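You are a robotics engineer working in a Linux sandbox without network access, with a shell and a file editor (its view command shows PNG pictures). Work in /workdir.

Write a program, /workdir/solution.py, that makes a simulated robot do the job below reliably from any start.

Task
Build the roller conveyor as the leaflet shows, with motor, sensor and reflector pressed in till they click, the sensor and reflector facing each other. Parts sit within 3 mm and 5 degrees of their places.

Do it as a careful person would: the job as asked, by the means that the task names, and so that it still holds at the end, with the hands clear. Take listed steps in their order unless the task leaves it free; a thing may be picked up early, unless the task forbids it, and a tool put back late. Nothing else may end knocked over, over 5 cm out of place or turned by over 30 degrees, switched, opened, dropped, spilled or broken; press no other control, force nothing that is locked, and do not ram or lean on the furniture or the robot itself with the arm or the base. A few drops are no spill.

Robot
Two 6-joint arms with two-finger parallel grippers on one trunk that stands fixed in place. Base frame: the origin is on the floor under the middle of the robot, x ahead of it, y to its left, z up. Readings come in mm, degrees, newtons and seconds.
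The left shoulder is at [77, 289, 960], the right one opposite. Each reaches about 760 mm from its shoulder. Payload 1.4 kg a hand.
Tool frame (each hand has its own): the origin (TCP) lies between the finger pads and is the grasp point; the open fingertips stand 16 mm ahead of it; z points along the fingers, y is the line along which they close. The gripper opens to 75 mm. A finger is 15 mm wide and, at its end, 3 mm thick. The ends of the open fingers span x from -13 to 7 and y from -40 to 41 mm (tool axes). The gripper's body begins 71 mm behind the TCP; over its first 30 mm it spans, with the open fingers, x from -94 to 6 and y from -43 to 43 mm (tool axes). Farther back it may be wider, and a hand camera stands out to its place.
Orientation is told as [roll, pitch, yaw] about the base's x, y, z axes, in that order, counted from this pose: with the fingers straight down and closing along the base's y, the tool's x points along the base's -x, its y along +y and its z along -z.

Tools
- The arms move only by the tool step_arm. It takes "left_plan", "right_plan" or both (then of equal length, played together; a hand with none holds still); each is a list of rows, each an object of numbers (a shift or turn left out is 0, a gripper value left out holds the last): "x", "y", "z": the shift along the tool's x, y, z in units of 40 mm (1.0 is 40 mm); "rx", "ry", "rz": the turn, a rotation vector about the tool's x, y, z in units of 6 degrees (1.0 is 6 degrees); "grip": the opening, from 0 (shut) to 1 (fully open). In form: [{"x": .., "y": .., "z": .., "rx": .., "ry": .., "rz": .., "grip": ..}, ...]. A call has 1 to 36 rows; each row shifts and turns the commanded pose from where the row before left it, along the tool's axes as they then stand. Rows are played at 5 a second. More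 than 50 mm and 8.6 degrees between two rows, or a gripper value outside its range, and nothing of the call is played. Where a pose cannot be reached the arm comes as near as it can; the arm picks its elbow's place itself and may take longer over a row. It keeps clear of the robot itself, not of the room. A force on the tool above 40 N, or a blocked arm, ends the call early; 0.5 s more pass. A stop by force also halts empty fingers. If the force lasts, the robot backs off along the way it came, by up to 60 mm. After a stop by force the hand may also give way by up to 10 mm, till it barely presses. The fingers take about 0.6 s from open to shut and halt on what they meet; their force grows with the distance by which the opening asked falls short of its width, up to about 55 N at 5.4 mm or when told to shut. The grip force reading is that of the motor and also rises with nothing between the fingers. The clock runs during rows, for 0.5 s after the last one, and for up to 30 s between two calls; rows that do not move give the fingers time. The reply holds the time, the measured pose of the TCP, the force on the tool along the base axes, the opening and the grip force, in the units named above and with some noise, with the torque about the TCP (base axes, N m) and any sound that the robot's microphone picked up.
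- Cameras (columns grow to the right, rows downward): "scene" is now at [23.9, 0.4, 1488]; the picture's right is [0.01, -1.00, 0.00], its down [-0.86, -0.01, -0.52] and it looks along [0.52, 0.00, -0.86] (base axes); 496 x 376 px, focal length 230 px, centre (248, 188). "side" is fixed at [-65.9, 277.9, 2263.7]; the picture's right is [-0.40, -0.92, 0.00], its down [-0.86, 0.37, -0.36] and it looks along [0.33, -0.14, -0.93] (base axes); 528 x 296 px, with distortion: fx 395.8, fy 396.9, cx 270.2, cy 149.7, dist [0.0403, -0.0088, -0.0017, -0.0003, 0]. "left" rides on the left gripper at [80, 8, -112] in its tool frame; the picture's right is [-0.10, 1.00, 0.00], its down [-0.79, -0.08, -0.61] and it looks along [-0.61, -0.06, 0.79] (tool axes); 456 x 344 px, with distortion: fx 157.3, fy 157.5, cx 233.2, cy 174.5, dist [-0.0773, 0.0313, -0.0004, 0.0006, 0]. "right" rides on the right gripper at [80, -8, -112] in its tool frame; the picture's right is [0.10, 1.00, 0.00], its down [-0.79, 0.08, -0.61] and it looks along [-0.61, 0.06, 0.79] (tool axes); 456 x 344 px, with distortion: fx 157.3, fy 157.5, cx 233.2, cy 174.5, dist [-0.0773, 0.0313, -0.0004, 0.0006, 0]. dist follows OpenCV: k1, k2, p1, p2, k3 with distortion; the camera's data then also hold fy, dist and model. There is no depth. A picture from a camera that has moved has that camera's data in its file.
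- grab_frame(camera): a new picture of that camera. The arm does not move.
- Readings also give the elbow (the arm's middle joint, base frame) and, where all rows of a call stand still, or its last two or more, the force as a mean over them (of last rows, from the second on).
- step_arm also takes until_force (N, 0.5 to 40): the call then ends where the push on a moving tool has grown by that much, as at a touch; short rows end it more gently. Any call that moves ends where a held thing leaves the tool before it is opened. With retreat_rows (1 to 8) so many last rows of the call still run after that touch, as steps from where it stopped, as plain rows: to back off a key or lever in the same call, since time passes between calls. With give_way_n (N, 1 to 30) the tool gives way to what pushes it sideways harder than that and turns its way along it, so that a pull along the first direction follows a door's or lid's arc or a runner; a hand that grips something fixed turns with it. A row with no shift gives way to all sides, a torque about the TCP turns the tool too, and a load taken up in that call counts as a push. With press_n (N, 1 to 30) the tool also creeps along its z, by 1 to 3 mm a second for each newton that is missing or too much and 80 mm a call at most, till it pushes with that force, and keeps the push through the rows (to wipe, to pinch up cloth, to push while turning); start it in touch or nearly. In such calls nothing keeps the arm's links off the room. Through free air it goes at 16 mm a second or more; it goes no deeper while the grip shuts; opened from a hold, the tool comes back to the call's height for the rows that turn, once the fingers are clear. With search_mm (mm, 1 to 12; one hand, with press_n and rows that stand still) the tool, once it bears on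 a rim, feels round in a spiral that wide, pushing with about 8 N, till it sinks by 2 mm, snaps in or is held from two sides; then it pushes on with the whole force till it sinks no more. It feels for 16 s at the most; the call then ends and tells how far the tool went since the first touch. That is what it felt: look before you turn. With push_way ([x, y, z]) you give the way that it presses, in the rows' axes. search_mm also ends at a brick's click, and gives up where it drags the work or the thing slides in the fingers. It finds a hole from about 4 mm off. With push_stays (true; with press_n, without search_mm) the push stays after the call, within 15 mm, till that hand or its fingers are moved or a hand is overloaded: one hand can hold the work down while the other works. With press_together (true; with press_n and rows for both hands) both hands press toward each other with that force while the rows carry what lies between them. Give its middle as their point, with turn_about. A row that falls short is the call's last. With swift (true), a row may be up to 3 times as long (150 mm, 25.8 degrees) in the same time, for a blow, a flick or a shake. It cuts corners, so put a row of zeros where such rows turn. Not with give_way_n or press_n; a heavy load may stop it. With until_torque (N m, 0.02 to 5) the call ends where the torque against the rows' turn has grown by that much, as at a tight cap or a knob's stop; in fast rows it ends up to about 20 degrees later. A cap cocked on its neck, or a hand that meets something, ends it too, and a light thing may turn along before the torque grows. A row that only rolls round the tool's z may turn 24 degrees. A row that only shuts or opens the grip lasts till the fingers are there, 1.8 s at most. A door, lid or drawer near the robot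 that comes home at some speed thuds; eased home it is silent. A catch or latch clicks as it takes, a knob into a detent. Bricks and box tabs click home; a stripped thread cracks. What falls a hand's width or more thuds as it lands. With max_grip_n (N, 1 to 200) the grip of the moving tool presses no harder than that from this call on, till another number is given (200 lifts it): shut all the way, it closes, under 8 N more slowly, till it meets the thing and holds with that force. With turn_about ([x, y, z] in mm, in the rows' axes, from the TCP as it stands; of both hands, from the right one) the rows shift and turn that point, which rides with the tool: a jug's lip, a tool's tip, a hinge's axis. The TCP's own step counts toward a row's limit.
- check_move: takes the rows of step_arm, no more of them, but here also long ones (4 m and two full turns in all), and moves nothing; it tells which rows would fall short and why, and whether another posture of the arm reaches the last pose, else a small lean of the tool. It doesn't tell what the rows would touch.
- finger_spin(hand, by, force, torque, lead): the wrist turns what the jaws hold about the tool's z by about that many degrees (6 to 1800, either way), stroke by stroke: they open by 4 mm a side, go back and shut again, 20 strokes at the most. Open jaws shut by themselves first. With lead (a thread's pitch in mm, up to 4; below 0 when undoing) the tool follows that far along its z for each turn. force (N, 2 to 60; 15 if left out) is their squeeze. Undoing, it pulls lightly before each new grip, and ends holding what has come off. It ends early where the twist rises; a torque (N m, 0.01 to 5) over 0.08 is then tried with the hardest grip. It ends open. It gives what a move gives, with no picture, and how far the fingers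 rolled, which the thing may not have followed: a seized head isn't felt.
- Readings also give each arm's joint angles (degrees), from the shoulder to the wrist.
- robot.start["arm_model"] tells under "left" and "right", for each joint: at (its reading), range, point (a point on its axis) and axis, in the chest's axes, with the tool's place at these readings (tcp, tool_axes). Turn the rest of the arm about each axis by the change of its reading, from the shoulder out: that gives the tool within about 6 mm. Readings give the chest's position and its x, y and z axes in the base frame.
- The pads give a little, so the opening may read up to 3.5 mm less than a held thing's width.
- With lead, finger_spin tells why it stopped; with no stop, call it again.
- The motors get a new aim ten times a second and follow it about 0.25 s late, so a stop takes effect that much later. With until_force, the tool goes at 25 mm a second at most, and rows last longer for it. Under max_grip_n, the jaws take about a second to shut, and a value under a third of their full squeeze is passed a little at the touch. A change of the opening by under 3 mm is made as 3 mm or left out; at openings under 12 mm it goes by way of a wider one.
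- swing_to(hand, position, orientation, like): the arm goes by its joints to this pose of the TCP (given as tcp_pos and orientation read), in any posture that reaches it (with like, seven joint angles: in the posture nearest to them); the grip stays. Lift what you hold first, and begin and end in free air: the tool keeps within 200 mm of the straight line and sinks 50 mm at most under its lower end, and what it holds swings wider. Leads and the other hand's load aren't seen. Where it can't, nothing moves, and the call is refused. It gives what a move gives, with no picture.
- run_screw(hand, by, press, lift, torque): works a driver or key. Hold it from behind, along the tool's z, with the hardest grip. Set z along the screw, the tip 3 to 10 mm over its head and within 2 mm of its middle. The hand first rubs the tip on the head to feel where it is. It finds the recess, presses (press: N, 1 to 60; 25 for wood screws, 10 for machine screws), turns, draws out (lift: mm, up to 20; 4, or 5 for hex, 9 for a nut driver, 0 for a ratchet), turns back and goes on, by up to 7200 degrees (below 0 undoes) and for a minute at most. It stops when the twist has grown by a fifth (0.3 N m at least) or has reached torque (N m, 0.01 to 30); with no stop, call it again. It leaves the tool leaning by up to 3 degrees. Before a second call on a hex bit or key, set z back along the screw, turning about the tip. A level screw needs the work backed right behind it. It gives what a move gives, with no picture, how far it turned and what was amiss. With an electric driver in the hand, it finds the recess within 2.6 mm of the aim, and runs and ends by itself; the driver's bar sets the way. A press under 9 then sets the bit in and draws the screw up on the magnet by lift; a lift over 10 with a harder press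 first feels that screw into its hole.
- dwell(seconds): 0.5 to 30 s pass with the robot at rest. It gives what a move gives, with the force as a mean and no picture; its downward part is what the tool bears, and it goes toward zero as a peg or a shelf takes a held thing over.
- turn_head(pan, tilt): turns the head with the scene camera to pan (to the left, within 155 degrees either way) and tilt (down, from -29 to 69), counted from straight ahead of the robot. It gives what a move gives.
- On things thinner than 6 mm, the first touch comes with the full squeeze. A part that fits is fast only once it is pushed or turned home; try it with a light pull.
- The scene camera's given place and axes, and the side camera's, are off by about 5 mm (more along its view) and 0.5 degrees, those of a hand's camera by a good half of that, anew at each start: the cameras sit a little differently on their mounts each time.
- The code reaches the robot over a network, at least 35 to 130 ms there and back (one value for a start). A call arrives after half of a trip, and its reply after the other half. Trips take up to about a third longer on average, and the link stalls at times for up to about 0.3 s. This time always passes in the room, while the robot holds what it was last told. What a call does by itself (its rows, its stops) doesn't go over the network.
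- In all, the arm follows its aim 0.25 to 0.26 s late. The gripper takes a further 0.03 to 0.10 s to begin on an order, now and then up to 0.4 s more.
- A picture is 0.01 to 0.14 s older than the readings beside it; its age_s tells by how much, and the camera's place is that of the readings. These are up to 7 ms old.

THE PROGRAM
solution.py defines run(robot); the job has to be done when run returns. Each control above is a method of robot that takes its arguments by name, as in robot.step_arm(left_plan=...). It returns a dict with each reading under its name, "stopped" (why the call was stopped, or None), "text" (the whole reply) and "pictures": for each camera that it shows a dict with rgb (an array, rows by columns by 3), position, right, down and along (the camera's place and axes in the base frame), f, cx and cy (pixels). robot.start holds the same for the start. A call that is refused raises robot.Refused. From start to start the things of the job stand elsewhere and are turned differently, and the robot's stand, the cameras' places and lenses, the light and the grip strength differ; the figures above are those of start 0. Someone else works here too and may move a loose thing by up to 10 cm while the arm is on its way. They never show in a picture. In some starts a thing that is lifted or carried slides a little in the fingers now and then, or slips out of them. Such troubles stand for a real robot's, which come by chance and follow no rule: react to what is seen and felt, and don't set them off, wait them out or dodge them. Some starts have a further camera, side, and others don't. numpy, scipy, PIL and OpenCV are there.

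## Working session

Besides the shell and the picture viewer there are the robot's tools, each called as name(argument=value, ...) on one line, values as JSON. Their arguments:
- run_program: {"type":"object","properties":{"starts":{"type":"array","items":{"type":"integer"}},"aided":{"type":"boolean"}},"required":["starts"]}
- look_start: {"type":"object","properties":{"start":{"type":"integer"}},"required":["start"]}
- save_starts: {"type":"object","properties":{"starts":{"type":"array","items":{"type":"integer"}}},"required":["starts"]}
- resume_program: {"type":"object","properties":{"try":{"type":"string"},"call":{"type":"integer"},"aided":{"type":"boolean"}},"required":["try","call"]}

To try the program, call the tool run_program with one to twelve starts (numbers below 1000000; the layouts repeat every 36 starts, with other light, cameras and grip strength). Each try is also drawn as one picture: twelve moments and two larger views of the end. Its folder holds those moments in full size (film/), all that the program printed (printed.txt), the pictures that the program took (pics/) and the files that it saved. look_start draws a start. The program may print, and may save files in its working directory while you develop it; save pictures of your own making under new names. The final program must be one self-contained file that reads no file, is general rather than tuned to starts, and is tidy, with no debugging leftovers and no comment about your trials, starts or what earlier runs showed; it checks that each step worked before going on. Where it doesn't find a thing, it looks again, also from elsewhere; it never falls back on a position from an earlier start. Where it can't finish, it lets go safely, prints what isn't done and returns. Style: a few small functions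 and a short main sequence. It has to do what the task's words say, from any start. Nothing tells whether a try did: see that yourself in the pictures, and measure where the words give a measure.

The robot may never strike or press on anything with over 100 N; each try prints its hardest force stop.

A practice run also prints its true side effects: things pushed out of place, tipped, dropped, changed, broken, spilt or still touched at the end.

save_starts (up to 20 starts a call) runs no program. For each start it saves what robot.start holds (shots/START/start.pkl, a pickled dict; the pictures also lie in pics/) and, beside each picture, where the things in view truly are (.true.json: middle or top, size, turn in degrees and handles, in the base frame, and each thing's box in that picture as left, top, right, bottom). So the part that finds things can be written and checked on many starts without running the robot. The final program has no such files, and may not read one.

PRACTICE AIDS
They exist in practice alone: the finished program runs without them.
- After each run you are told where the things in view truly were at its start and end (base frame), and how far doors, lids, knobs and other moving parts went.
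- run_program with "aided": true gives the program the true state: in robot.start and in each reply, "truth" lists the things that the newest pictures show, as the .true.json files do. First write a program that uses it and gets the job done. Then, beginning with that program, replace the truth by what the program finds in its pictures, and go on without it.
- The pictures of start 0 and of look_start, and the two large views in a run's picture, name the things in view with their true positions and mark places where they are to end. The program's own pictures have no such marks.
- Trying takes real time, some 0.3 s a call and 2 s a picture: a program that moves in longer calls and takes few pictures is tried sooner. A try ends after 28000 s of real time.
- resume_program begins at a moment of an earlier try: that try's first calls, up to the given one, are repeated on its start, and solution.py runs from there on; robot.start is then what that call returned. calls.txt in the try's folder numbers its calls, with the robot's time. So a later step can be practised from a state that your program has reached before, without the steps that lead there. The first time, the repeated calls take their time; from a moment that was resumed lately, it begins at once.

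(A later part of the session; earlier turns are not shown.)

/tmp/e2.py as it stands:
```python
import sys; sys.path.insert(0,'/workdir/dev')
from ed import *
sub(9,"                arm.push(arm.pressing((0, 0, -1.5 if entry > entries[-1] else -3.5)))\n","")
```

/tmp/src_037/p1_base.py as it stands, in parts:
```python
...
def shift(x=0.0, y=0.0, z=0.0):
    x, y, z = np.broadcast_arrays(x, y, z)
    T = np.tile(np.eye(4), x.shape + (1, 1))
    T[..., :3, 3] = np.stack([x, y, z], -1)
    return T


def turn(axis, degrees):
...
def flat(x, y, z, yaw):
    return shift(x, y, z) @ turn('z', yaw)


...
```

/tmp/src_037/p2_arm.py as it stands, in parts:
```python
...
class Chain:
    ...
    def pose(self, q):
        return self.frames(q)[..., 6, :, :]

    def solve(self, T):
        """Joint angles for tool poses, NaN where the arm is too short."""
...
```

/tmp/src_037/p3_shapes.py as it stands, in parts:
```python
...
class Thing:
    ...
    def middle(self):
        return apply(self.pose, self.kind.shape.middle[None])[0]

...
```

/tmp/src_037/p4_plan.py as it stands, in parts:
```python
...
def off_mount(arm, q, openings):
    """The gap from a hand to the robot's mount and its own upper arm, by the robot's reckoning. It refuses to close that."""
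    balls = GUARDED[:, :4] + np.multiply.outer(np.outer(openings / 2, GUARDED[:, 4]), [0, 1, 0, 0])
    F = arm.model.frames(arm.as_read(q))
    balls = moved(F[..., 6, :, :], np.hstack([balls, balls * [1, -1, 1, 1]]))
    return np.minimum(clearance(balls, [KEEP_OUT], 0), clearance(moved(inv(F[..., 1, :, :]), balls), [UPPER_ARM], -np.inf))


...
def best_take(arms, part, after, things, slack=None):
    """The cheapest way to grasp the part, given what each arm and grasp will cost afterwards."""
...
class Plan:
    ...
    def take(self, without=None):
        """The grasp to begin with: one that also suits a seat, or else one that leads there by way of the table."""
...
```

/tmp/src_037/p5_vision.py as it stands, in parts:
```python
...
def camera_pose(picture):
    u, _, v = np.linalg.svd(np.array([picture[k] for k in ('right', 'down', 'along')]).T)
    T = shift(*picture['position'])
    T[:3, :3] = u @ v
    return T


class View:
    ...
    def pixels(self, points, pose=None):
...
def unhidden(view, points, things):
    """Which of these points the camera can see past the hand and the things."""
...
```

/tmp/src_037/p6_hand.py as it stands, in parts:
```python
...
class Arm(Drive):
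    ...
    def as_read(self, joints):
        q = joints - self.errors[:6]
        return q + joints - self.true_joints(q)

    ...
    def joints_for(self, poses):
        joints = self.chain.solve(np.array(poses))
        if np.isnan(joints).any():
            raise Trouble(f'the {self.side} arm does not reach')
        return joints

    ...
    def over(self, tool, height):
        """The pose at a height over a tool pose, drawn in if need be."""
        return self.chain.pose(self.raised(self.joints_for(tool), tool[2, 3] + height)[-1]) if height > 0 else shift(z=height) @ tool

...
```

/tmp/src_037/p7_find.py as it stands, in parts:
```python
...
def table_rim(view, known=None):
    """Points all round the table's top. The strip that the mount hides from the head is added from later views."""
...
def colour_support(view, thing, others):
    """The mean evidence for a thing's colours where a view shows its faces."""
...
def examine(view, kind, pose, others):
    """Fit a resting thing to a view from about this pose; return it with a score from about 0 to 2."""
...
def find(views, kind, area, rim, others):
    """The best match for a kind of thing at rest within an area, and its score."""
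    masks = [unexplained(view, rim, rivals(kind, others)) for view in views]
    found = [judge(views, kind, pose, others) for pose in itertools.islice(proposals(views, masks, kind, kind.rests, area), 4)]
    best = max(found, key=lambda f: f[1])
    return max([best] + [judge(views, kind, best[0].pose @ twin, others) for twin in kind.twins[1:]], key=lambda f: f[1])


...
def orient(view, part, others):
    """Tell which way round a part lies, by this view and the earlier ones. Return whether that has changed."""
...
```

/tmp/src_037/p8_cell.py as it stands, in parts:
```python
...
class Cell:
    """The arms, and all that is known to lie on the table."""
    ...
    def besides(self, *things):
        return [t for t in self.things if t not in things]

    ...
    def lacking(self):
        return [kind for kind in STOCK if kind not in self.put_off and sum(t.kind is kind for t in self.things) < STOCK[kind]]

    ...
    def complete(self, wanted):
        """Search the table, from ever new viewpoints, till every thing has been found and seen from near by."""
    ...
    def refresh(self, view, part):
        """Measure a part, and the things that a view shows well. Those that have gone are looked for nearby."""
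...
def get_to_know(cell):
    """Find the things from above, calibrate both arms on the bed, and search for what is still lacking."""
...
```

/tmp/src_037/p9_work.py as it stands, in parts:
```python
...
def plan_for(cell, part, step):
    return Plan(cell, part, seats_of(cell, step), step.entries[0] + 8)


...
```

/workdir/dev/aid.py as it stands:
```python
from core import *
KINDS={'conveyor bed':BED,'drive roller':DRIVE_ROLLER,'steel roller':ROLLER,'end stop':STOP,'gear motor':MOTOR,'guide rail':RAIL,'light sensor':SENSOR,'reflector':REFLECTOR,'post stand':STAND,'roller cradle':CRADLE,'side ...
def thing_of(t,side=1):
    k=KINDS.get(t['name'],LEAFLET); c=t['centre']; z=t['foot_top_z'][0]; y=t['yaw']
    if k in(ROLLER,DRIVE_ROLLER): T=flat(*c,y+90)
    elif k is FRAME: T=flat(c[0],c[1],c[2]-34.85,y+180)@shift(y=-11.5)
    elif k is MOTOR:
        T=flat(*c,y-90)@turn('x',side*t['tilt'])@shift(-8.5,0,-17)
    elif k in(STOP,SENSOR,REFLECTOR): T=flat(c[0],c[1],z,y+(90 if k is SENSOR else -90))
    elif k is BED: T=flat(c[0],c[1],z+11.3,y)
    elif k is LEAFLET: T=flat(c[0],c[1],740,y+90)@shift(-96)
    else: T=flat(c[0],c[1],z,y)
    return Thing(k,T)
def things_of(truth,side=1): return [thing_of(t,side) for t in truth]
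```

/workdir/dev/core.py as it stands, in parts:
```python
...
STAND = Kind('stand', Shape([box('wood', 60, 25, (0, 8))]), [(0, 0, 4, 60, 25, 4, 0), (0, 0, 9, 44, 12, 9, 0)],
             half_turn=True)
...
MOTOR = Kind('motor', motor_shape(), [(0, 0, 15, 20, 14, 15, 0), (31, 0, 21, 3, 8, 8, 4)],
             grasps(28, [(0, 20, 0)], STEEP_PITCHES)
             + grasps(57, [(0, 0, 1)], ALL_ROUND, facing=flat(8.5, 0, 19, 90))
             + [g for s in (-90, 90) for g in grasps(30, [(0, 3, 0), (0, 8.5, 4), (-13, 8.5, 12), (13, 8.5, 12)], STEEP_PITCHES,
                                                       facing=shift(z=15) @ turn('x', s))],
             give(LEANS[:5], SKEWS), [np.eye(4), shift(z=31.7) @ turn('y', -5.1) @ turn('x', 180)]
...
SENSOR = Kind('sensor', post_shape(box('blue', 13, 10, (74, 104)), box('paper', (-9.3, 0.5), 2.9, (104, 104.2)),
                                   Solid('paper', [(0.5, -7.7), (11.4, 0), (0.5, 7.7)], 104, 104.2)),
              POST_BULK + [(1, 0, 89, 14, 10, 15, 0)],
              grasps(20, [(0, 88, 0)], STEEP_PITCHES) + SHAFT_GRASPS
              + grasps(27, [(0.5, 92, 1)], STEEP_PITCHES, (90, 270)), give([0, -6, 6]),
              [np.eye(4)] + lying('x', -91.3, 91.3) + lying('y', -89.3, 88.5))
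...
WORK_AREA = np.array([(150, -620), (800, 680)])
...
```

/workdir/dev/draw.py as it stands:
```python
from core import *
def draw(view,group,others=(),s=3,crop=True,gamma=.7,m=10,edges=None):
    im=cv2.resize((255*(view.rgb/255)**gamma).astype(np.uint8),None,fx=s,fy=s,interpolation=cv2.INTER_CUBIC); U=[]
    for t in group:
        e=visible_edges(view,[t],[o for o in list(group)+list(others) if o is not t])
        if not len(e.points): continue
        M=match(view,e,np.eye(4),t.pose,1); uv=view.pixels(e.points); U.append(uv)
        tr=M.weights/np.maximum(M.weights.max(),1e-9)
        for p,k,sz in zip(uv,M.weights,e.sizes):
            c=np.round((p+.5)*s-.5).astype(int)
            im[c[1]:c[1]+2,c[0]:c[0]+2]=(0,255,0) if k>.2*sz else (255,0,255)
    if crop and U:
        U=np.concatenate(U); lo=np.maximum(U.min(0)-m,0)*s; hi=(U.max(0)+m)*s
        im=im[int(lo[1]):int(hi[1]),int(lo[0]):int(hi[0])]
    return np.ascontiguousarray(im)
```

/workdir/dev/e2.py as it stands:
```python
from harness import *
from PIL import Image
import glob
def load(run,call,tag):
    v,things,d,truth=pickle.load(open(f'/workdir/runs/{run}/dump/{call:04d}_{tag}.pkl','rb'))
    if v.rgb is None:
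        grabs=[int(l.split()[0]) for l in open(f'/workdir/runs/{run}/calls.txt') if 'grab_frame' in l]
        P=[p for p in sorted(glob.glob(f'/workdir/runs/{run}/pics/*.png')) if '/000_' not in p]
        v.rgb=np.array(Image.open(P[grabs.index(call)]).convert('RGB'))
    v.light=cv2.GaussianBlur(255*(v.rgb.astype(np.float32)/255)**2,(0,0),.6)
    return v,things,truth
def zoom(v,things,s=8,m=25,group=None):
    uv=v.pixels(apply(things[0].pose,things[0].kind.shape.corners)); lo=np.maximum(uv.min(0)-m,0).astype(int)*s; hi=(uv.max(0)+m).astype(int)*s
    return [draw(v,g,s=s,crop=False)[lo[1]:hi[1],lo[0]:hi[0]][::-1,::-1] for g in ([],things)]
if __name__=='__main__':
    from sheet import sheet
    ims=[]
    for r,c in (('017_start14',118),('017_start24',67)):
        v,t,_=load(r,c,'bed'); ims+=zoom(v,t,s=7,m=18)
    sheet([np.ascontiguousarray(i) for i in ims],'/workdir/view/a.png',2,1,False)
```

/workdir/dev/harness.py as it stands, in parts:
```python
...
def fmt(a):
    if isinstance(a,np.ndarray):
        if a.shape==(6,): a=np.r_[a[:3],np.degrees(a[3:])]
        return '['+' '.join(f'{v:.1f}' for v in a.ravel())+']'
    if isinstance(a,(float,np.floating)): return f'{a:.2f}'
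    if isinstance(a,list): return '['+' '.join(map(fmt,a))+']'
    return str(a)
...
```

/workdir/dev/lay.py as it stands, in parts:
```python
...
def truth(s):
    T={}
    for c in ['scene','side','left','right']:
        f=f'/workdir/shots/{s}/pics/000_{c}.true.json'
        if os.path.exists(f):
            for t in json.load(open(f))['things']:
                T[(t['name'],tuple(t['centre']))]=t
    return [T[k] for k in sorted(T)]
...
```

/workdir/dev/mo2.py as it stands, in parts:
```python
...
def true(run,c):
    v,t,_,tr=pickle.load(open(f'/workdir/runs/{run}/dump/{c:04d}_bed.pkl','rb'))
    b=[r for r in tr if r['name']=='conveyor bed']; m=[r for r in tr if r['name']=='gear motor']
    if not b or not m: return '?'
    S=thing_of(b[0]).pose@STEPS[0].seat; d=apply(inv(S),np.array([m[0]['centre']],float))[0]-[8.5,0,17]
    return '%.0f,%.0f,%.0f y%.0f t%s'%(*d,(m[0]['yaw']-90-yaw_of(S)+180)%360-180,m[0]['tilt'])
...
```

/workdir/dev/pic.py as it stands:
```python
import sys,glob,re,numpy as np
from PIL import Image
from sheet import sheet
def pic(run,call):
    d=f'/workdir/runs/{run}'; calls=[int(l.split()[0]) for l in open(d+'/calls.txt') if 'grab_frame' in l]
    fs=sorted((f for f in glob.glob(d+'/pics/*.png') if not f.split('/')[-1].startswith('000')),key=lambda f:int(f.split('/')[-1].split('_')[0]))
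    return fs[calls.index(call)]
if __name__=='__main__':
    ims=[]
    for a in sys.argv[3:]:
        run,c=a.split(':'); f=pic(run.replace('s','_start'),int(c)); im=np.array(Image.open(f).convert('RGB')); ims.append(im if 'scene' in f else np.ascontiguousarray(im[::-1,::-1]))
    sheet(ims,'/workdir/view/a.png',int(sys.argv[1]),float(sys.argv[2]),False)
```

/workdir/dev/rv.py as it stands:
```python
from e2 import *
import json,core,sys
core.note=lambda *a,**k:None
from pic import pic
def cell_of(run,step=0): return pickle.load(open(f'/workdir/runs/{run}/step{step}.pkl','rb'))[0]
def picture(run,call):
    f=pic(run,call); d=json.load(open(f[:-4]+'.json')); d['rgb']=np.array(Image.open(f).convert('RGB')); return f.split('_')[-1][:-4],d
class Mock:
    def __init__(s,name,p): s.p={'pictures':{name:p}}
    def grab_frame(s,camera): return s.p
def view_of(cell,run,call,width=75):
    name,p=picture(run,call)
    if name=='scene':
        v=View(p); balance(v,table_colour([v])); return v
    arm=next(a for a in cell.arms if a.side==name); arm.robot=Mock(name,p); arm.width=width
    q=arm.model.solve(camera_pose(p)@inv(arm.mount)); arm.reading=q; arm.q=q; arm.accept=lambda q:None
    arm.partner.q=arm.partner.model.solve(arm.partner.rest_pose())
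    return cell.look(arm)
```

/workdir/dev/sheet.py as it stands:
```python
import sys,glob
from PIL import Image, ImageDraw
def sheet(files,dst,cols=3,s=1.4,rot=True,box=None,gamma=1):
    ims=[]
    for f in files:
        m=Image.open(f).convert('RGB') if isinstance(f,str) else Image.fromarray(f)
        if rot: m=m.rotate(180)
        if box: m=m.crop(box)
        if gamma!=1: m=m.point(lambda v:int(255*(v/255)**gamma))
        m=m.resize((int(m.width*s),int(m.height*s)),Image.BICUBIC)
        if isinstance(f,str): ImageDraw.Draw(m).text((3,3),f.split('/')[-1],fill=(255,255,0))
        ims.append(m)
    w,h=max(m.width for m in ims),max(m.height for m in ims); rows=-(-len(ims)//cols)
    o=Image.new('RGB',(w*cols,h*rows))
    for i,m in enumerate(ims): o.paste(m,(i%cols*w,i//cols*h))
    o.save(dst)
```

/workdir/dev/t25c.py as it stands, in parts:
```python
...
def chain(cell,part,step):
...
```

run_program(starts=[164], aided=true)

```text
start 164: the program ran to its end; ended at 427 s after 164 calls; force stops 0; side effects: none; picture: runs/038_start164/film.png
truly, at the start (base frame, mm): conveyor bed middle [394.0, 43.0, 752.0], turned -96.0 degrees; side frame middle [342.0, 381.0, 775.0], turned -94.0 degrees; guide rail middle [246.0, 332.0, 748.0], turned 97.0 degrees; side frame middle [413.0, 362.0, 775.0], turned -97.0 degrees; guide rail middle [568.0, 361.0, 748.0], turned 78.0 degrees; drive roller middle [204.0, -341.0, 751.0], turned 28.0 degrees; steel roller middle [280.0, -505.0, 751.0], turned -162.0 degrees; steel roller middle [363.0, -169.0, 759.0], turned -92.0 degrees; steel roller middle [361.0, -213.0, 759.0], turned -92.0 degrees; steel roller middle [227.0, -129.0, 751.0], turned 159.0 degrees; end stop middle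 [527.0, -412.0, 770.0], turned -61.0 degrees; gear motor middle [482.0, -312.0, 754.0], turned 170.0 degrees; light sensor middle [505.0, -166.0, 800.0], turned -101.0 degrees; reflector middle [492.0, -229.0, 800.0], turned -101.0 degrees; roller cradle middle [360.0, -255.0, 746.0], turned -92.0 degrees; post stand middle [498.0, -197.0, 749.0], turned -101.0 degrees
truly, at the end (base frame, mm): conveyor bed middle [394.0, 43.0, 752.0], turned -96.0 degrees; side frame middle [342.0, 381.0, 775.0], turned -94.0 degrees; guide rail middle [246.0, 332.0, 748.0], turned 97.0 degrees; side frame middle [413.0, 362.0, 775.0], turned -97.0 degrees; guide rail middle [568.0, 361.0, 748.0], turned 78.0 degrees; drive roller middle [204.0, -341.0, 751.0], turned 28.0 degrees; steel roller middle [280.0, -505.0, 751.0], turned -162.0 degrees; steel roller middle [363.0, -169.0, 759.0], turned -92.0 degrees; steel roller middle [361.0, -213.0, 759.0], turned -92.0 degrees; steel roller middle [227.0, -129.0, 751.0], turned 159.0 degrees; end stop middle [527.0, -412.0, 770.0], turned -61.0 degrees; gear motor middle [410.0, 122.0, 768.0], turned -96.0 degrees; light sensor middle [505.0, -166.0, 800.0], turned -101.0 degrees; reflector middle [492.0, -229.0, 800.0], turned -101.0 degrees; roller cradle middle [360.0, -255.0, 746.0], turned -92.0 degrees
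built 85
```

```bash
cd /workdir/dev; cut -c1-150 ../runs/038_start164/notes.txt | grep -v refresh | sed -n '1,200p' | grep -n -E "spot|STEP|take|EVENT|deliver|choose" | head -40; awk '$4=="grab_frame"{printf "%s ",$1}' ../runs/037_start164/calls.txt
```

```text
25:71 167s STEP 0 motor
29:76 177s spot [343.0 379.8 774.5] side frame 1
33:79 188s spot [568.4 362.5 748.9] guide rail 1
37:82 202s spot [246.5 330.4 748.5] guide rail 1
41:87 222s spot [233.2 -132.7 750.5] steel roller 1
45:90 234s spot [505.3 -199.2 745.6] stand 1
48:93 240s spot [513.6 -166.2 798.6] sensor 1
50:95 249s spot [211.3 -346.1 752.2] drive roller 1
52:99 259s spot [538.1 -413.8 770.3] end stop 1
55:101 264s take motor 12.09 right 91 75.00
71:128 352s take motor 0.50 left 9 48.00
98:156 412s EVENT step_arm [heard: snap]
4 6 8 11 14 17 21 25 28 31 34 38 43 46 49 52 55 58 61 64 67 71 73 76 79 82 87 90 93 97 100 105 108 113 116 121 124 127 130 135 138 143 146 150 155 158 163 165 169 171 173 176 179 192 196 199 202 205 210 213 218 221 226 229 233 238 241 244 249 252 257 260 265 268 273 276 281 286 291 295 297 300 303 306 309 314 317 322 327 332 337 340 345 350 355 360 363 366 369 372 374 379 382 385 388 393 396 399 403 405 408 411 414 419 424 429 432 435 438 448 451 454 457 460 470 473 476 479 482 492 495 498 501 504 514 517 520 523 526 536 539 542 545 548 558 561 564 567 570 580 583 586 589 592 602 606 609 612 616 619 622 625 628 633 636 641 646 651 656 659 662 667 671 674 677 682 687 693 699 704 709 714 717 722 725 728 732 734 737 740 743 748 751 754 757 762 766 771 776 779 785 788 792 795 798 801 805 808 811 813 816 819 822 830 833 
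```

```bash
cd /workdir/dev; cat > rp.py <<'EOF'
"""Replay the looking of an unaided run: moves do nothing, pictures come in their order."""
from rv import *
import glob
from harness import fmt
class Replay:
    Refused=Exception
    def __init__(s,run,start):
        s.run=run; s.start=pickle.load(open(f'/workdir/shots/{start}/start.pkl','rb'))
        s.calls=[int(l.split()[0]) for l in open(f'/workdir/runs/{run}/calls.txt') if 'grab_frame' in l]; s.i=0; s.n=0
    def turn_head(s,**k): pass
    def grab_frame(s,camera):
        s.n=s.calls[s.i]; name,p=picture(s.run,s.n); s.i+=1
        if name!=camera: raise SystemExit(f'diverged at {s.n}: {name} for {camera}')
        if name!='scene':
            a=next(a for a in s.cell.arms if a.side==name); a.q=a.reading=a.model.solve(camera_pose(p)@inv(a.mount))
        return {'pictures':{name:p}}
def travel(a,pose,things,opening=None):
    a.q=a.reading=a.as_read(a.joints_for(pose))
def swing(a,q): a.q=a.reading=q
Arm.travel=travel; Arm.swing=swing
def begin(run,start,quiet=()):
    R=Replay(run,start); R.cell=cell=Cell(R)
    def note(*a,truth=None,**k):
        if a[0] not in quiet: print(R.n,*map(fmt,a),fmt(truth.middle) if truth else '')
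    core.note=note
    return R,cell
EOF
cat > rp1.py <<'EOF'
from rp import *
R,cell=begin('037_start164',164,('twins','bedview','calib'))
get_to_know(cell); print('--- known',cell.lacking() and [k.name for k in cell.lacking()])
import harness; pickle.dump((cell.things,[(a.errors,a.table,a.chain.place) for a in cell.arms],cell.rim,R.i),open('/tmp/rp164.pkl','wb'))
cell.complete(MOTOR); print([k.name for k in cell.put_off])
EOF
echo
```

```text
(no output)
```

save_starts(starts=[164,157,161,163])

```text
shots/164: start.pkl, pics/000_scene.true.json, pics/000_right.true.json, pics/000_left.true.json, pics/000_side.true.json
shots/157: start.pkl, pics/000_scene.true.json, pics/000_right.true.json, pics/000_left.true.json, pics/000_side.true.json
shots/161: start.pkl, pics/000_scene.true.json, pics/000_right.true.json, pics/000_left.true.json, pics/000_side.true.json
shots/163: start.pkl, pics/000_scene.true.json, pics/000_right.true.json, pics/000_left.true.json, pics/000_side.true.json
```

```bash
cd /workdir/dev; sed -i 's/^import harness; pickle.dump((cell.things.*$//' rp1.py; time python rp1.py 2>&1 | cut -c1-130 | grep -v -E "refresh .* (1\.[0-9]+|0\.[6-9][0-9]) [0-9.]+ \[" | head -90
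```

```text
4 find bed 0.50 1.29 [397.3 41.4 754.9] [397.3 41.4 754.9]
4 find leaflet 0.50 0.81 [631.2 -23.8 872.9] [631.2 -23.8 872.9]
4 find guide rail 0.80 1.21 [569.6 361.7 748.2] [569.6 361.7 748.2]
4 find guide rail 0.80 1.19 [247.0 329.7 748.1] [247.0 329.7 748.1]
4 find cradle 0.80 1.22 [368.2 -258.5 745.0] [368.2 -258.5 745.0]
4 find stand 0.80 1.16 [506.4 -198.7 744.2] [506.4 -198.7 744.2]
4 find end stop 0.80 1.06 [538.9 -415.3 770.1] [538.9 -415.3 770.1]
4 find sensor 0.80 0.50 [383.9 444.6 751.0] [383.9 444.6 751.0]
4 find reflector 0.80 0.61 [533.5 -246.8 748.9] [533.5 -246.8 748.9]
4 find side frame 0.80 0.93 [343.8 380.1 774.7] [343.8 380.1 774.7]
4 find side frame 0.80 0.93 [414.9 362.6 774.5] [414.9 362.6 774.5]
4 find drive roller 0.80 1.15 [212.4 -347.1 751.1] [212.4 -347.1 751.1]
4 find steel roller 0.80 0.96 [291.0 -510.3 751.1] [291.0 -510.3 751.1]
4 find steel roller 0.80 0.88 [233.0 -135.8 751.0] [233.0 -135.8 751.0]
4 find steel roller 0.80 0.80 [369.4 -214.7 759.1] [369.4 -214.7 759.1]
4 find motor 0.80 1.01 [491.5 -315.1 754.1] [491.5 -315.1 754.1]
4 find sensor 0.65 0.41 [372.9 -218.3 760.9] [372.9 -218.3 760.9]
4 find reflector 0.65 0.61 [533.5 -246.8 748.9] [533.5 -246.8 748.9]
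4 find steel roller 0.65 0.80 [369.4 -214.7 759.1] [369.4 -214.7 759.1]
4 find steel roller 0.65 0.79 [370.6 -170.5 759.0] [370.6 -170.5 759.0]
6 find sensor 0.80 0.29 [523.7 -241.2 753.1] [523.7 -241.2 753.1]
6 find reflector 0.80 0.92 [504.7 -230.8 799.7] [504.7 -230.8 799.7]
6 find sensor 0.65 0.56 [524.7 -171.4 761.0] [524.7 -171.4 761.0]
8 find sensor 0.80 0.53 [528.0 -172.7 760.6] [528.0 -172.7 760.6]
8 find sensor 0.65 0.53 [528.0 -172.7 760.6] [528.0 -172.7 760.6]
71 follow 1.29 0.18 [397.3 41.4 754.9]
--- known ['sensor']
73 find sensor 0.80 0.58 [529.9 -173.4 761.1] [529.9 -173.4 761.1]
73 find sensor 0.65 0.58 [529.9 -173.4 761.1] [529.9 -173.4 761.1]
76 spot [344.8 379.0 773.9] side frame 1 
76 find sensor 0.70 0.58 [529.9 -173.4 761.1] [529.9 -173.4 761.1]
76 find sensor 0.55 0.58 [529.9 -173.4 761.1] [529.9 -173.4 761.1]
79 spot [570.4 359.9 748.6] guide rail 1 
82 spot [247.8 330.6 748.1] guide rail 1 
87 spot [233.7 -131.6 750.7] steel roller 1 
90 refresh sensor 0.98 0.08 16.22 [528.8 -173.8 777.0]
90 spot [529.9 -173.4 761.1] sensor 1 
90 find sensor 0.70 0.26 [517.0 -146.6 759.1] [517.0 -146.6 759.1]
90 find sensor 0.55 0.26 [517.0 -146.6 759.1] [517.0 -146.6 759.1]
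93 spot [211.2 -345.9 752.3] drive roller 1 
93 find sensor 0.70 0.32 [167.6 -472.1 752.6] [167.6 -472.1 752.6]
93 find sensor 0.55 0.32 [167.6 -472.1 752.6] [167.6 -472.1 752.6]
97 spot [537.3 -414.3 771.0] end stop 1 
97 find sensor 0.70 0.22 [149.7 -508.4 792.1] [149.7 -508.4 792.1]
97 find sensor 0.55 0.22 [149.7 -508.4 792.1] [149.7 -508.4 792.1]
100 spot [290.1 -510.3 750.9] steel roller 1 
100 find sensor 0.70 0.16 [148.2 -504.6 792.1] [148.2 -504.6 792.1]
100 find sensor 0.55 0.16 [148.2 -504.6 792.1] [148.2 -504.6 792.1]
105 spot [445.0 360.0 755.0] None 1 
105 find sensor 0.70 0.24 [145.8 -507.1 792.0] [145.8 -507.1 792.0]
105 find sensor 0.55 0.24 [145.8 -507.1 792.0] [145.8 -507.1 792.0]
108 spot [460.0 495.0 755.0] None 1 
108 find sensor 0.70 0.26 [148.2 -504.6 792.1] [148.2 -504.6 792.1]
108 find sensor 0.55 0.26 [148.2 -504.6 792.1] [148.2 -504.6 792.1]
113 spot [670.0 -525.0 755.0] None 1 
113 find sensor 0.70 0.26 [148.2 -504.6 792.1] [148.2 -504.6 792.1]
113 find sensor 0.55 0.26 [148.2 -504.6 792.1] [148.2 -504.6 792.1]
116 spot [610.0 -405.0 755.0] None 1 
116 find sensor 0.70 0.26 [148.2 -504.6 792.1] [148.2 -504.6 792.1]
116 find sensor 0.55 0.26 [148.2 -504.6 792.1] [148.2 -504.6 792.1]
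121 spot [715.0 525.0 755.0] None 1 
121 find sensor 0.70 0.26 [148.2 -504.6 792.1] [148.2 -504.6 792.1]
121 find sensor 0.55 0.26 [148.2 -504.6 792.1] [148.2 -504.6 792.1]
124 spot [715.0 255.0 755.0] None 1 
124 find sensor 0.70 0.22 [149.7 -508.4 792.1] [149.7 -508.4 792.1]
124 find sensor 0.55 0.22 [149.7 -508.4 792.1] [149.7 -508.4 792.1]
127 spot [205.0 120.0 755.0] None 1 
127 find sensor 0.70 0.26 [148.2 -504.6 792.1] [148.2 -504.6 792.1]
127 find sensor 0.55 0.26 [148.2 -504.6 792.1] [148.2 -504.6 792.1]
130 spot [220.0 555.0 755.0] None 1 
130 find sensor 0.70 0.26 [148.2 -504.6 792.1] [148.2 -504.6 792.1]
130 find sensor 0.55 0.26 [148.2 -504.6 792.1] [148.2 -504.6 792.1]
135 spot [370.0 -510.0 755.0] None 1 
135 find sensor 0.70 0.28 [144.7 537.6 792.0] [144.7 537.6 792.0]
135 find sensor 0.55 0.28 [144.7 537.6 792.0] [144.7 537.6 792.0]
138 spot [460.0 -510.0 755.0] None 1 
138 find sensor 0.70 0.28 [144.7 537.6 792.0] [144.7 537.6 792.0]
138 find sensor 0.55 0.28 [144.7 537.6 792.0] [144.7 537.6 792.0]
143 spot [445.0 240.0 755.0] None 1 
143 find sensor 0.70 0.28 [144.7 537.6 792.0] [144.7 537.6 792.0]
143 find sensor 0.55 0.28 [144.7 537.6 792.0] [144.7 537.6 792.0]
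146 spot [505.0 555.0 755.0] None 1 
146 find sensor 0.70 0.28 [144.7 537.6 792.0] [144.7 537.6 792.0]
146 find sensor 0.55 0.28 [144.7 537.6 792.0] [144.7 537.6 792.0]
150 spot [205.0 -420.0 755.0] None 1 
150 find sensor 0.70 0.28 [144.7 537.6 792.0] [144.7 537.6 792.0]
150 find sensor 0.55 0.28 [144.7 537.6 792.0] [144.7 537.6 792.0]
155 spot [205.0 390.0 755.0] None 1 
155 find sensor 0.70 0.26 [148.2 -504.6 792.1] [148.2 -504.6 792.1]
155 find sensor 0.55 0.26 [148.2 -504.6 792.1] [148.2 -504.6 792.1]
real	2m27.374s
user	2m23.054s
sys	0m2.976s
```

```bash
cd /workdir/dev; cat > rp1.py <<'EOF'
from rp import *
R,cell=begin('037_start164',164,('twins','bedview','calib','find'))
get_to_know(cell)
import harness
for a in cell.arms: a.robot=None
cell.robot=None
pickle.dump((cell,R.i),open('/tmp/rp164.pkl','wb'))
EOF
python rp1.py; cat > rp2.py <<'EOF'
from rp import *
from draw import draw
import harness
cell,i=pickle.load(open('/tmp/rp164.pkl','rb')); run='037_start164'
T=[t for t in things_of(json.load(open('../shots/164/pics/000_scene.true.json'))['things'] if isinstance(json.load(open('../shots/164/pics/000_scene.true.json')),dict) else json.load(open('../shots/164/pics/000_scene.true.json'))) if t.kind is SENSOR]
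ims=[]
for c in (73,90,97,199,202,205):
    v=view_of(cell,run,c)
    t,s=find([v],SENSOR,WORK_AREA,cell.rim,cell.things)
    st=next(t for t in cell.things if t.kind is STAND)
    P=flat(511,-166,748,-101+90)
    e=[examine(v,SENSOR,P@turn('z',a),cell.things) for a in(0,180)]
    print(c,round(s,2),t.middle.round(),t.pose[2,2].round(1),[(round(x[1],2),x[0].middle.round(),round(colour_support(v,x[0],cell.things),2)) for x in e])
    im=draw(v,[e[0][0]],s=2,crop=False); ims.append(im if c==73 else np.ascontiguousarray(im[::-1,::-1]))
from sheet import sheet
sheet(ims[:4],'/workdir/view/a.png',2,0.8,False)
EOF
python rp2.py
```

```text
71 follow 1.29 0.18 [397.3 41.4 754.9]
73 0.58 [ 530. -173.  761.] 0.0 [(np.float64(0.81), array([ 514., -167.,  800.]), np.float64(0.09)), (np.float64(0.82), array([ 514., -167.,  800.]), np.float64(0.09))]
90 0.4 [ 563. -177.  753.] 0.0 [(np.float64(1.04), array([ 513., -165.,  799.]), np.float64(0.28)), (np.float64(0.96), array([ 513., -166.,  799.]), np.float64(0.26))]
97 -0.92 [ 669. -222.  751.] -0.0 [(np.float64(-0.0), array([ 511., -166.,  800.]), np.float64(-0.28)), (np.float64(-0.0), array([ 511., -166.,  800.]), np.float64(-0.28))]
199 0.48 [ 527. -157.  760.] 0.0 [(np.float64(1.02), array([ 514., -166.,  799.]), np.float64(0.3)), (np.float64(0.95), array([ 514., -166.,  799.]), np.float64(0.28))]
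202 -0.76 [ 714. -181.  751.] -0.0 [(np.float64(0.63), array([ 513., -160.,  801.]), np.float64(0.02)), (np.float64(0.64), array([ 513., -159.,  801.]), np.float64(0.01))]
205 0.18 [ 490. -204.  761.] 0.0 [(np.float64(0.81), array([ 516., -166.,  800.]), np.float64(0.14)), (np.float64(0.79), array([ 516., -166.,  800.]), np.float64(0.14))]
```

View /workdir/view/a.png

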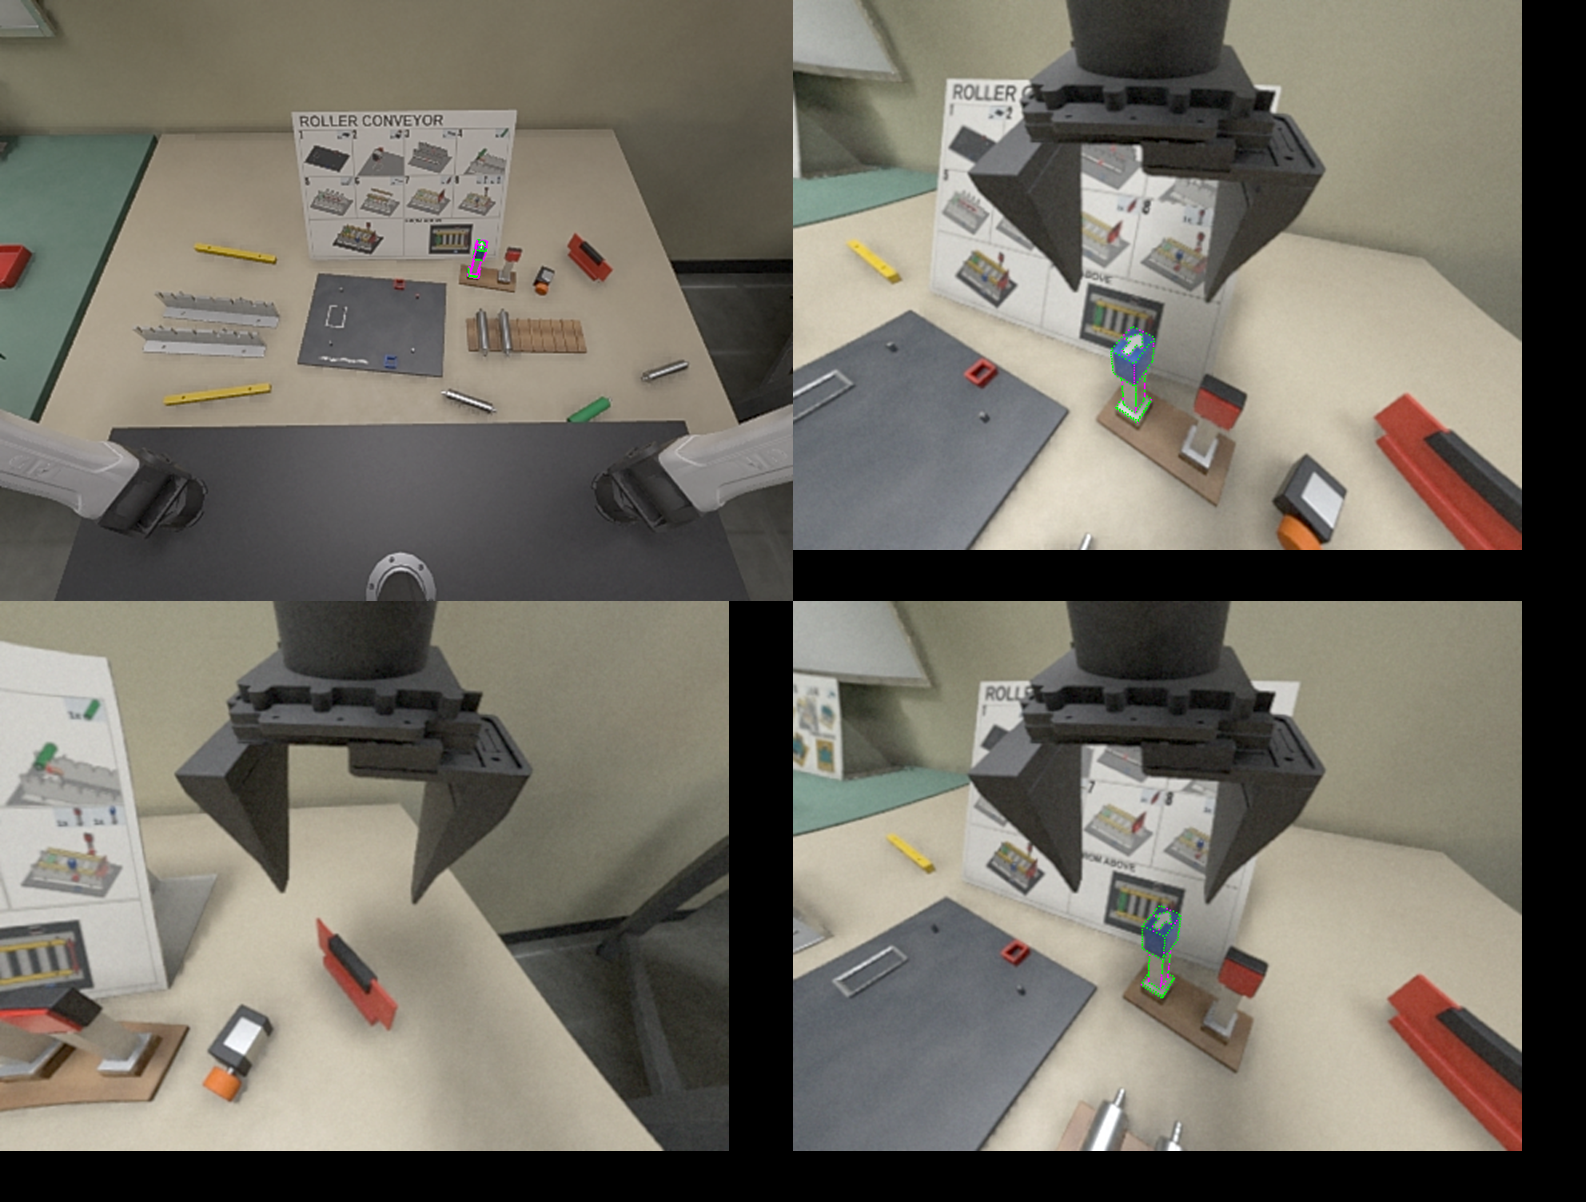

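```bash
cd /workdir/dev; cat > rp3.py <<'EOF'
from rp import *
from draw import draw
import harness
cell,i=pickle.load(open('/tmp/rp164.pkl','rb')); run='037_start164'
cell.things=[t for t in cell.things if t.kind is not MOTOR]
calls=[int(l.split()[0]) for l in open(f'/workdir/runs/{run}/calls.txt') if 'grab_frame' in l]
P=np.array([[184,160,757.]]); ims=[]
print('rim x min',cell.rim[:,0].min())
for c in [c for c in calls if 190<c<440]:
    v=view_of(cell,run,c); sc=norm(v.pose[:3,3]-P)>700
    if not sc: cell.rim=table_rim(v,cell.rim)
    if not unhidden(v,P,cell.things)[0] and c!=196: continue
    t,s=find([v],MOTOR,WORK_AREA,cell.rim,cell.things)
    e=max((examine(v,MOTOR,flat(*P[0,:2],740,a)@r@shift(-8.5),cell.things) for a in range(0,360,20) for r in MOTOR.rests),key=lambda x:x[1])
    print(c,'d',norm(v.pose[:3,3]-P).round(),'rim',cell.rim[:,0].min(),'find',round(s,2),t.middle.round(),'true',round(e[1],2),e[0].middle.round(),v.pixels(P).round())
    im=draw(v,[e[0]],s=1,crop=False); ims.append(im if sc else np.ascontiguousarray(im[::-1,::-1]))
from sheet import sheet
sheet(ims[:9],'/workdir/view/a.png',3,1,False)
EOF
python rp3.py
```

```text
rim x min 172.0
192 d 180.0 rim 166.0 find 0.27 [164. 157. 755.] true 0.42 [182. 160. 757.] [[186.   5.]]
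196 d 764.0 rim 166.0 find 0.51 [ 507. -163.  762.] true 0.32 [181. 163. 755.] [[191. 267.]]
221 d 491.0 rim 154.0 find 0.42 [ 644. -304.  757.] true 0.88 [180. 161. 757.] [[399. 188.]]
226 d 318.0 rim 154.0 find 0.8 [180. 158. 756.] true 0.9 [180. 157. 755.] [[147.  34.]]
268 d 475.0 rim 154.0 find 0.85 [182. 163. 757.] true 0.85 [182. 163. 757.] [[391. 161.]]
273 d 268.0 rim 154.0 find 0.83 [181. 160. 756.] true 0.8 [182. 160. 756.] [[209.  65.]]
303 d 549.0 rim 154.0 find 0.37 [ 492. -188.  765.] true 0.77 [181. 163. 757.] [[425. 174.]]
322 d 475.0 rim 154.0 find 0.41 [192. 158. 755.] true 0.85 [181. 159. 756.] [[355. 235.]]
340 d 276.0 rim 154.0 find 0.81 [181. 160. 756.] true 0.84 [182. 160. 756.] [[279.  86.]]
360 d 276.0 rim 154.0 find 0.71 [181. 159. 756.] true 0.71 [181. 159. 755.] [[140.  16.]]
374 d 292.0 rim 154.0 find 0.77 [181. 159. 757.] true 0.76 [181. 160. 757.] [[184.   7.]]
382 d 362.0 rim 154.0 find 0.36 [183. 160. 754.] true 0.72 [183. 161. 757.] [[291. 158.]]
429 d 430.0 rim 154.0 find 0.7 [182. 159. 756.] true 0.71 [182. 160. 757.] [[103. 168.]]
432 d 322.0 rim 154.0 find 1.07 [183. 159. 756.] true 1.07 [183. 159. 756.] [[242. 130.]]
435 d 188.0 rim 154.0 find 1.06 [181. 160. 755.] true 1.07 [181. 160. 755.] [[232.  64.]]
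438 d 303.0 rim 154.0 find 0.99 [180. 162. 757.] true 0.97 [180. 162. 757.] [[222. 169.]]
```

View /workdir/view/a.png

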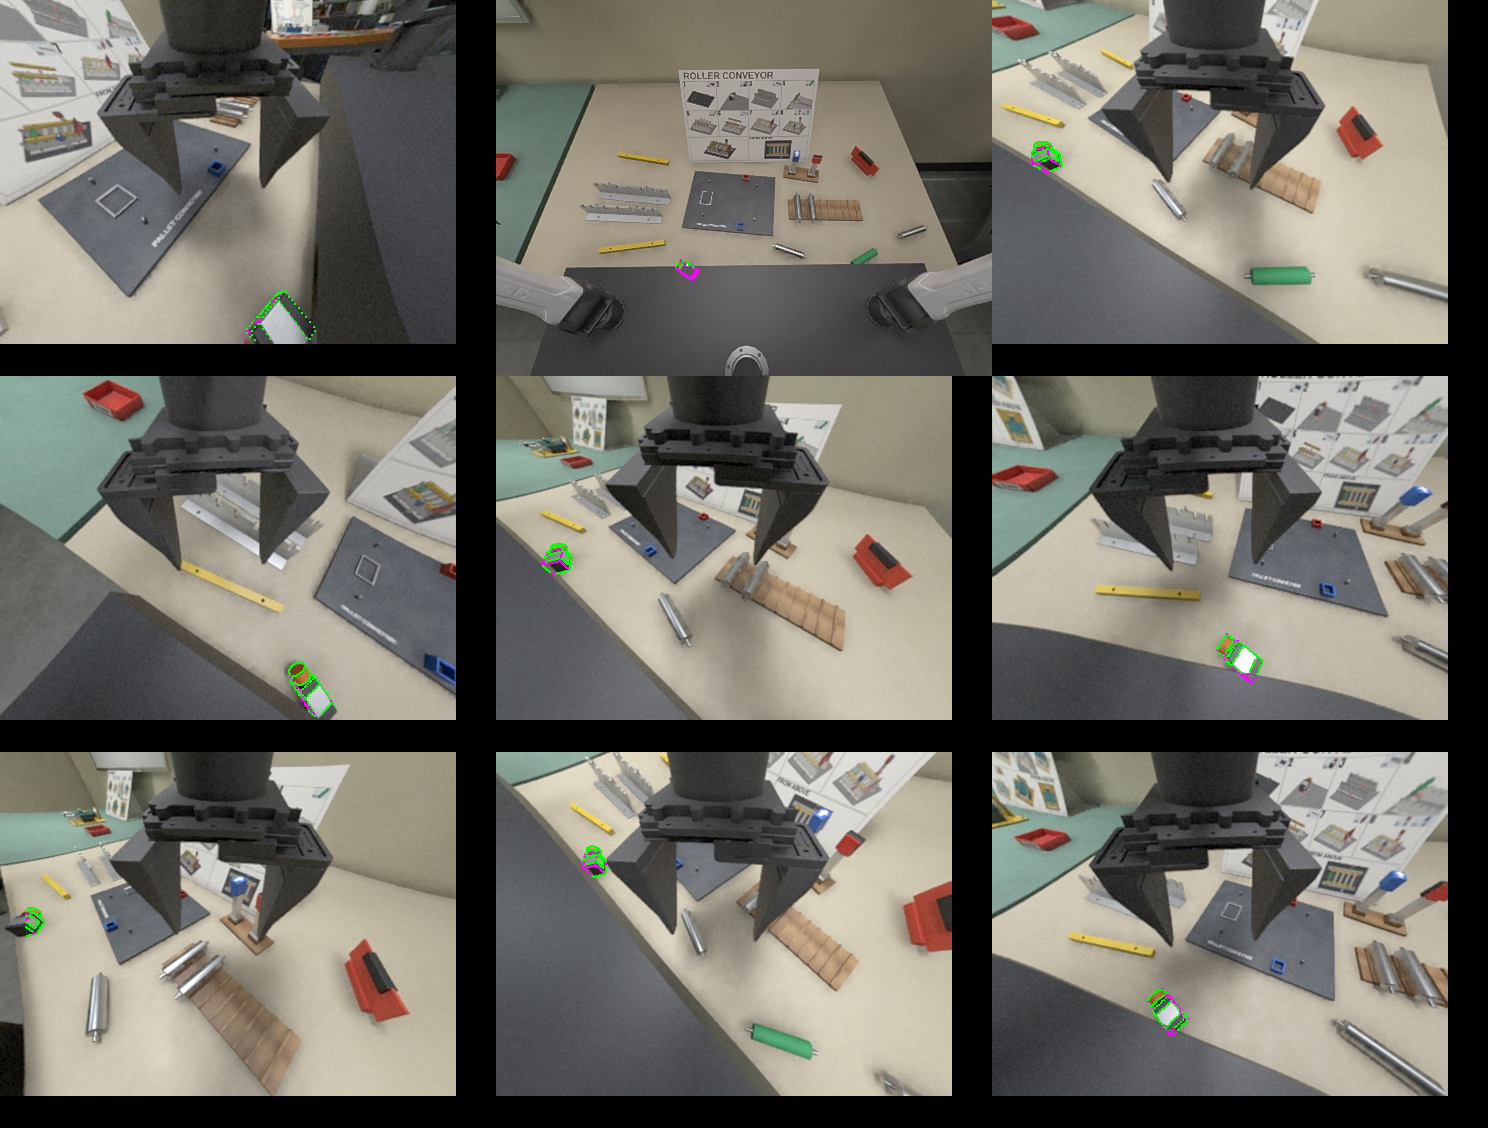

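```bash
cd /workdir/dev; cat > rp4.py <<'EOF'
from rp import *
import harness
R,_=begin('037_start164',164,('twins','bedview','calib','refresh','spot'))
cell,i=pickle.load(open('/tmp/rp164.pkl','rb')); R.cell=cell; cell.robot=R
for a in cell.arms: a.robot=R
for t in cell.things: t.belief=1
cell.things=[t for t in cell.things if t.kind is not MOTOR]; cell.put_off={SENSOR}
R.i=R.calls.index(196)
look=cell.look_at
def look_at(arm,*a,**k):
    name=picture(R.run,R.calls[R.i])[0]; arm=next(x for x in cell.arms if x.side==name); cell.use(arm); v=cell.look(arm); cell.rim=table_rim(v,cell.rim); cell.refresh(v,a[3] if len(a)>3 else None); return v
cell.look_at=look_at
cell.complete(MOTOR)
EOF
python rp4.py 2>&1 | cut -c1-70 | uniq -f4 | head -50
```

```text
196 find motor 0.80 0.51 [506.7 -163.4 761.8] [506.7 -163.4 761.8]
199 find motor 0.70 0.31 [504.5 -164.0 764.9] [504.5 -164.0 764.9]
202 find motor 0.70 0.43 [376.0 -299.6 762.0] [376.0 -299.6 762.0]
205 find motor 0.70 0.38 [491.0 -191.4 762.7] [491.0 -191.4 762.7]
210 find motor 0.70 0.54 [506.7 -164.2 761.8] [506.7 -164.2 761.8]
244 find motor 0.70 0.53 [506.7 -164.2 761.8] [506.7 -164.2 761.8]
249 find motor 0.70 0.54 [506.7 -164.2 761.8] [506.7 -164.2 761.8]
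252 find motor 0.70 0.44 [495.9 -162.5 762.0] [495.9 -162.5 762.0]
257 find motor 0.70 0.54 [506.7 -164.2 761.8] [506.7 -164.2 761.8]
268 find motor 0.70 0.47 [502.7 -162.6 765.0] [502.7 -162.6 765.0]
273 find motor 0.70 0.49 [501.3 -163.8 762.0] [501.3 -163.8 762.0]
276 find motor 0.70 0.54 [506.7 -164.2 761.8] [506.7 -164.2 761.8]
286 find motor 0.70 0.43 [496.6 -162.8 765.0] [496.6 -162.8 765.0]
291 find motor 0.70 0.39 [496.0 -177.6 765.0] [496.0 -177.6 765.0]
Traceback (most recent call last):
  File "/workdir/dev/rp4.py", line 13, in <module>
    cell.complete(MOTOR)
  File "/workdir/dev/core.py", line 1597, in complete
    self.make_do(wanted)
  File "/workdir/dev/core.py", line 1611, in make_do
    raise Trouble(f'no {wanted.name} is to be found')
core.Trouble: no motor is to be found
```

```bash
cd /workdir/dev; sed -n 438,472p ../runs/037_start164/calls.txt | tr '\n' ';'; cat > rp5.py <<'EOF'
from rp import *
import harness
np.set_printoptions(linewidth=200,suppress=True,precision=1)
cell,i=pickle.load(open('/tmp/rp164.pkl','rb')); run='037_start164'
cell.things=[t for t in cell.things if t.kind is not MOTOR]
v=view_of(cell,run,435); cell.rim=table_rim(v,cell.rim); part,s=find([v],MOTOR,np.array([180,160])+AROUND,cell.rim,cell.things); orient(v,part,cell.things)
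cell.things.append(part); print(part.pose.round(2))
pickle.dump((cell,part),open('/tmp/m164.pkl','wb'))
plan=plan_for(cell,part,STEPS[0]); t=plan.take(); print(t.cost,t.arm.side,t.grasp,t.opening); print(t.tool.round(2))
for a in cell.arms:
    t=best_take([a],part,(0,),cell.besides(part),GIVE_FAR); 
    if t.tool is None: print(a.side,'none'); continue
    q=a.chain.solve(t.tool); print(a.side,t.cost,t.grasp,MOTOR.widths[t.grasp],q,off_mount(a,q[None],np.array([t.opening])),t.tool[:3,2]*10)
    for h in(30,65,100,160):
        q=a.chain.solve(a.over(t.tool,h)); print('  ',h,a.over(t.tool,h)[:3,3],off_mount(a,q[None],np.array([t.opening])))
EOF
python rp5.py; python pic.py 4 0.8 037s164:448 037s164:451 037s164:454 037s164:457 037s164:460 037s164:470 037s164:473 037s164:482
```

```text
438 1271.4 s grab_frame;439 1273.7 s step_arm;440 1274.5 s swing_to;441 1275.5 s step_arm;442 1276.8 s step_arm;443 1279.7 s step_arm;444 1280.5 s swing_to;445 1288.1 s step_arm;446 1288.9 s swing_to;447 1290.0 s turn_head;448 1290.1 s grab_frame;449 1297.2 s step_arm;450 1298.1 s swing_to;451 1298.2 s grab_frame;452 1303.7 s step_arm;453 1304.5 s swing_to;454 1304.7 s grab_frame;455 1314.3 s step_arm;456 1316.3 s step_arm;457 1316.4 s grab_frame;458 1332.5 s step_arm;459 1336.9 s step_arm;460 1337.0 s grab_frame;461 1339.6 s step_arm;462 1340.4 s swing_to;463 1341.4 s step_arm;464 1343.8 s step_arm;465 1344.7 s swing_to;466 1352.7 s step_arm;467 1356.0 s step_arm;468 1356.8 s swing_to;469 1357.9 s turn_head;470 1358.0 s grab_frame;471 1365.0 s step_arm;472 1365.8 s swing_to;[[  0.4  -0.9   0.  176.9]
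 [  0.9   0.4  -0.  152.2]
 [  0.    0.    1.  738. ]
 [  0.    0.    0.    1. ]]Traceback (most recent call last):
  File "/workdir/dev/rp5.py", line 8, in <module>
    pickle.dump((cell,part),open('/tmp/m164.pkl','wb'))
    ~~~~~~~~~~~^^^^^^^^^^^^^^^^^^^^^^^^^^^^^^^^^^^^^^^^
AttributeError: Can't get local object 'view_of.<locals>.<lambda>'
```

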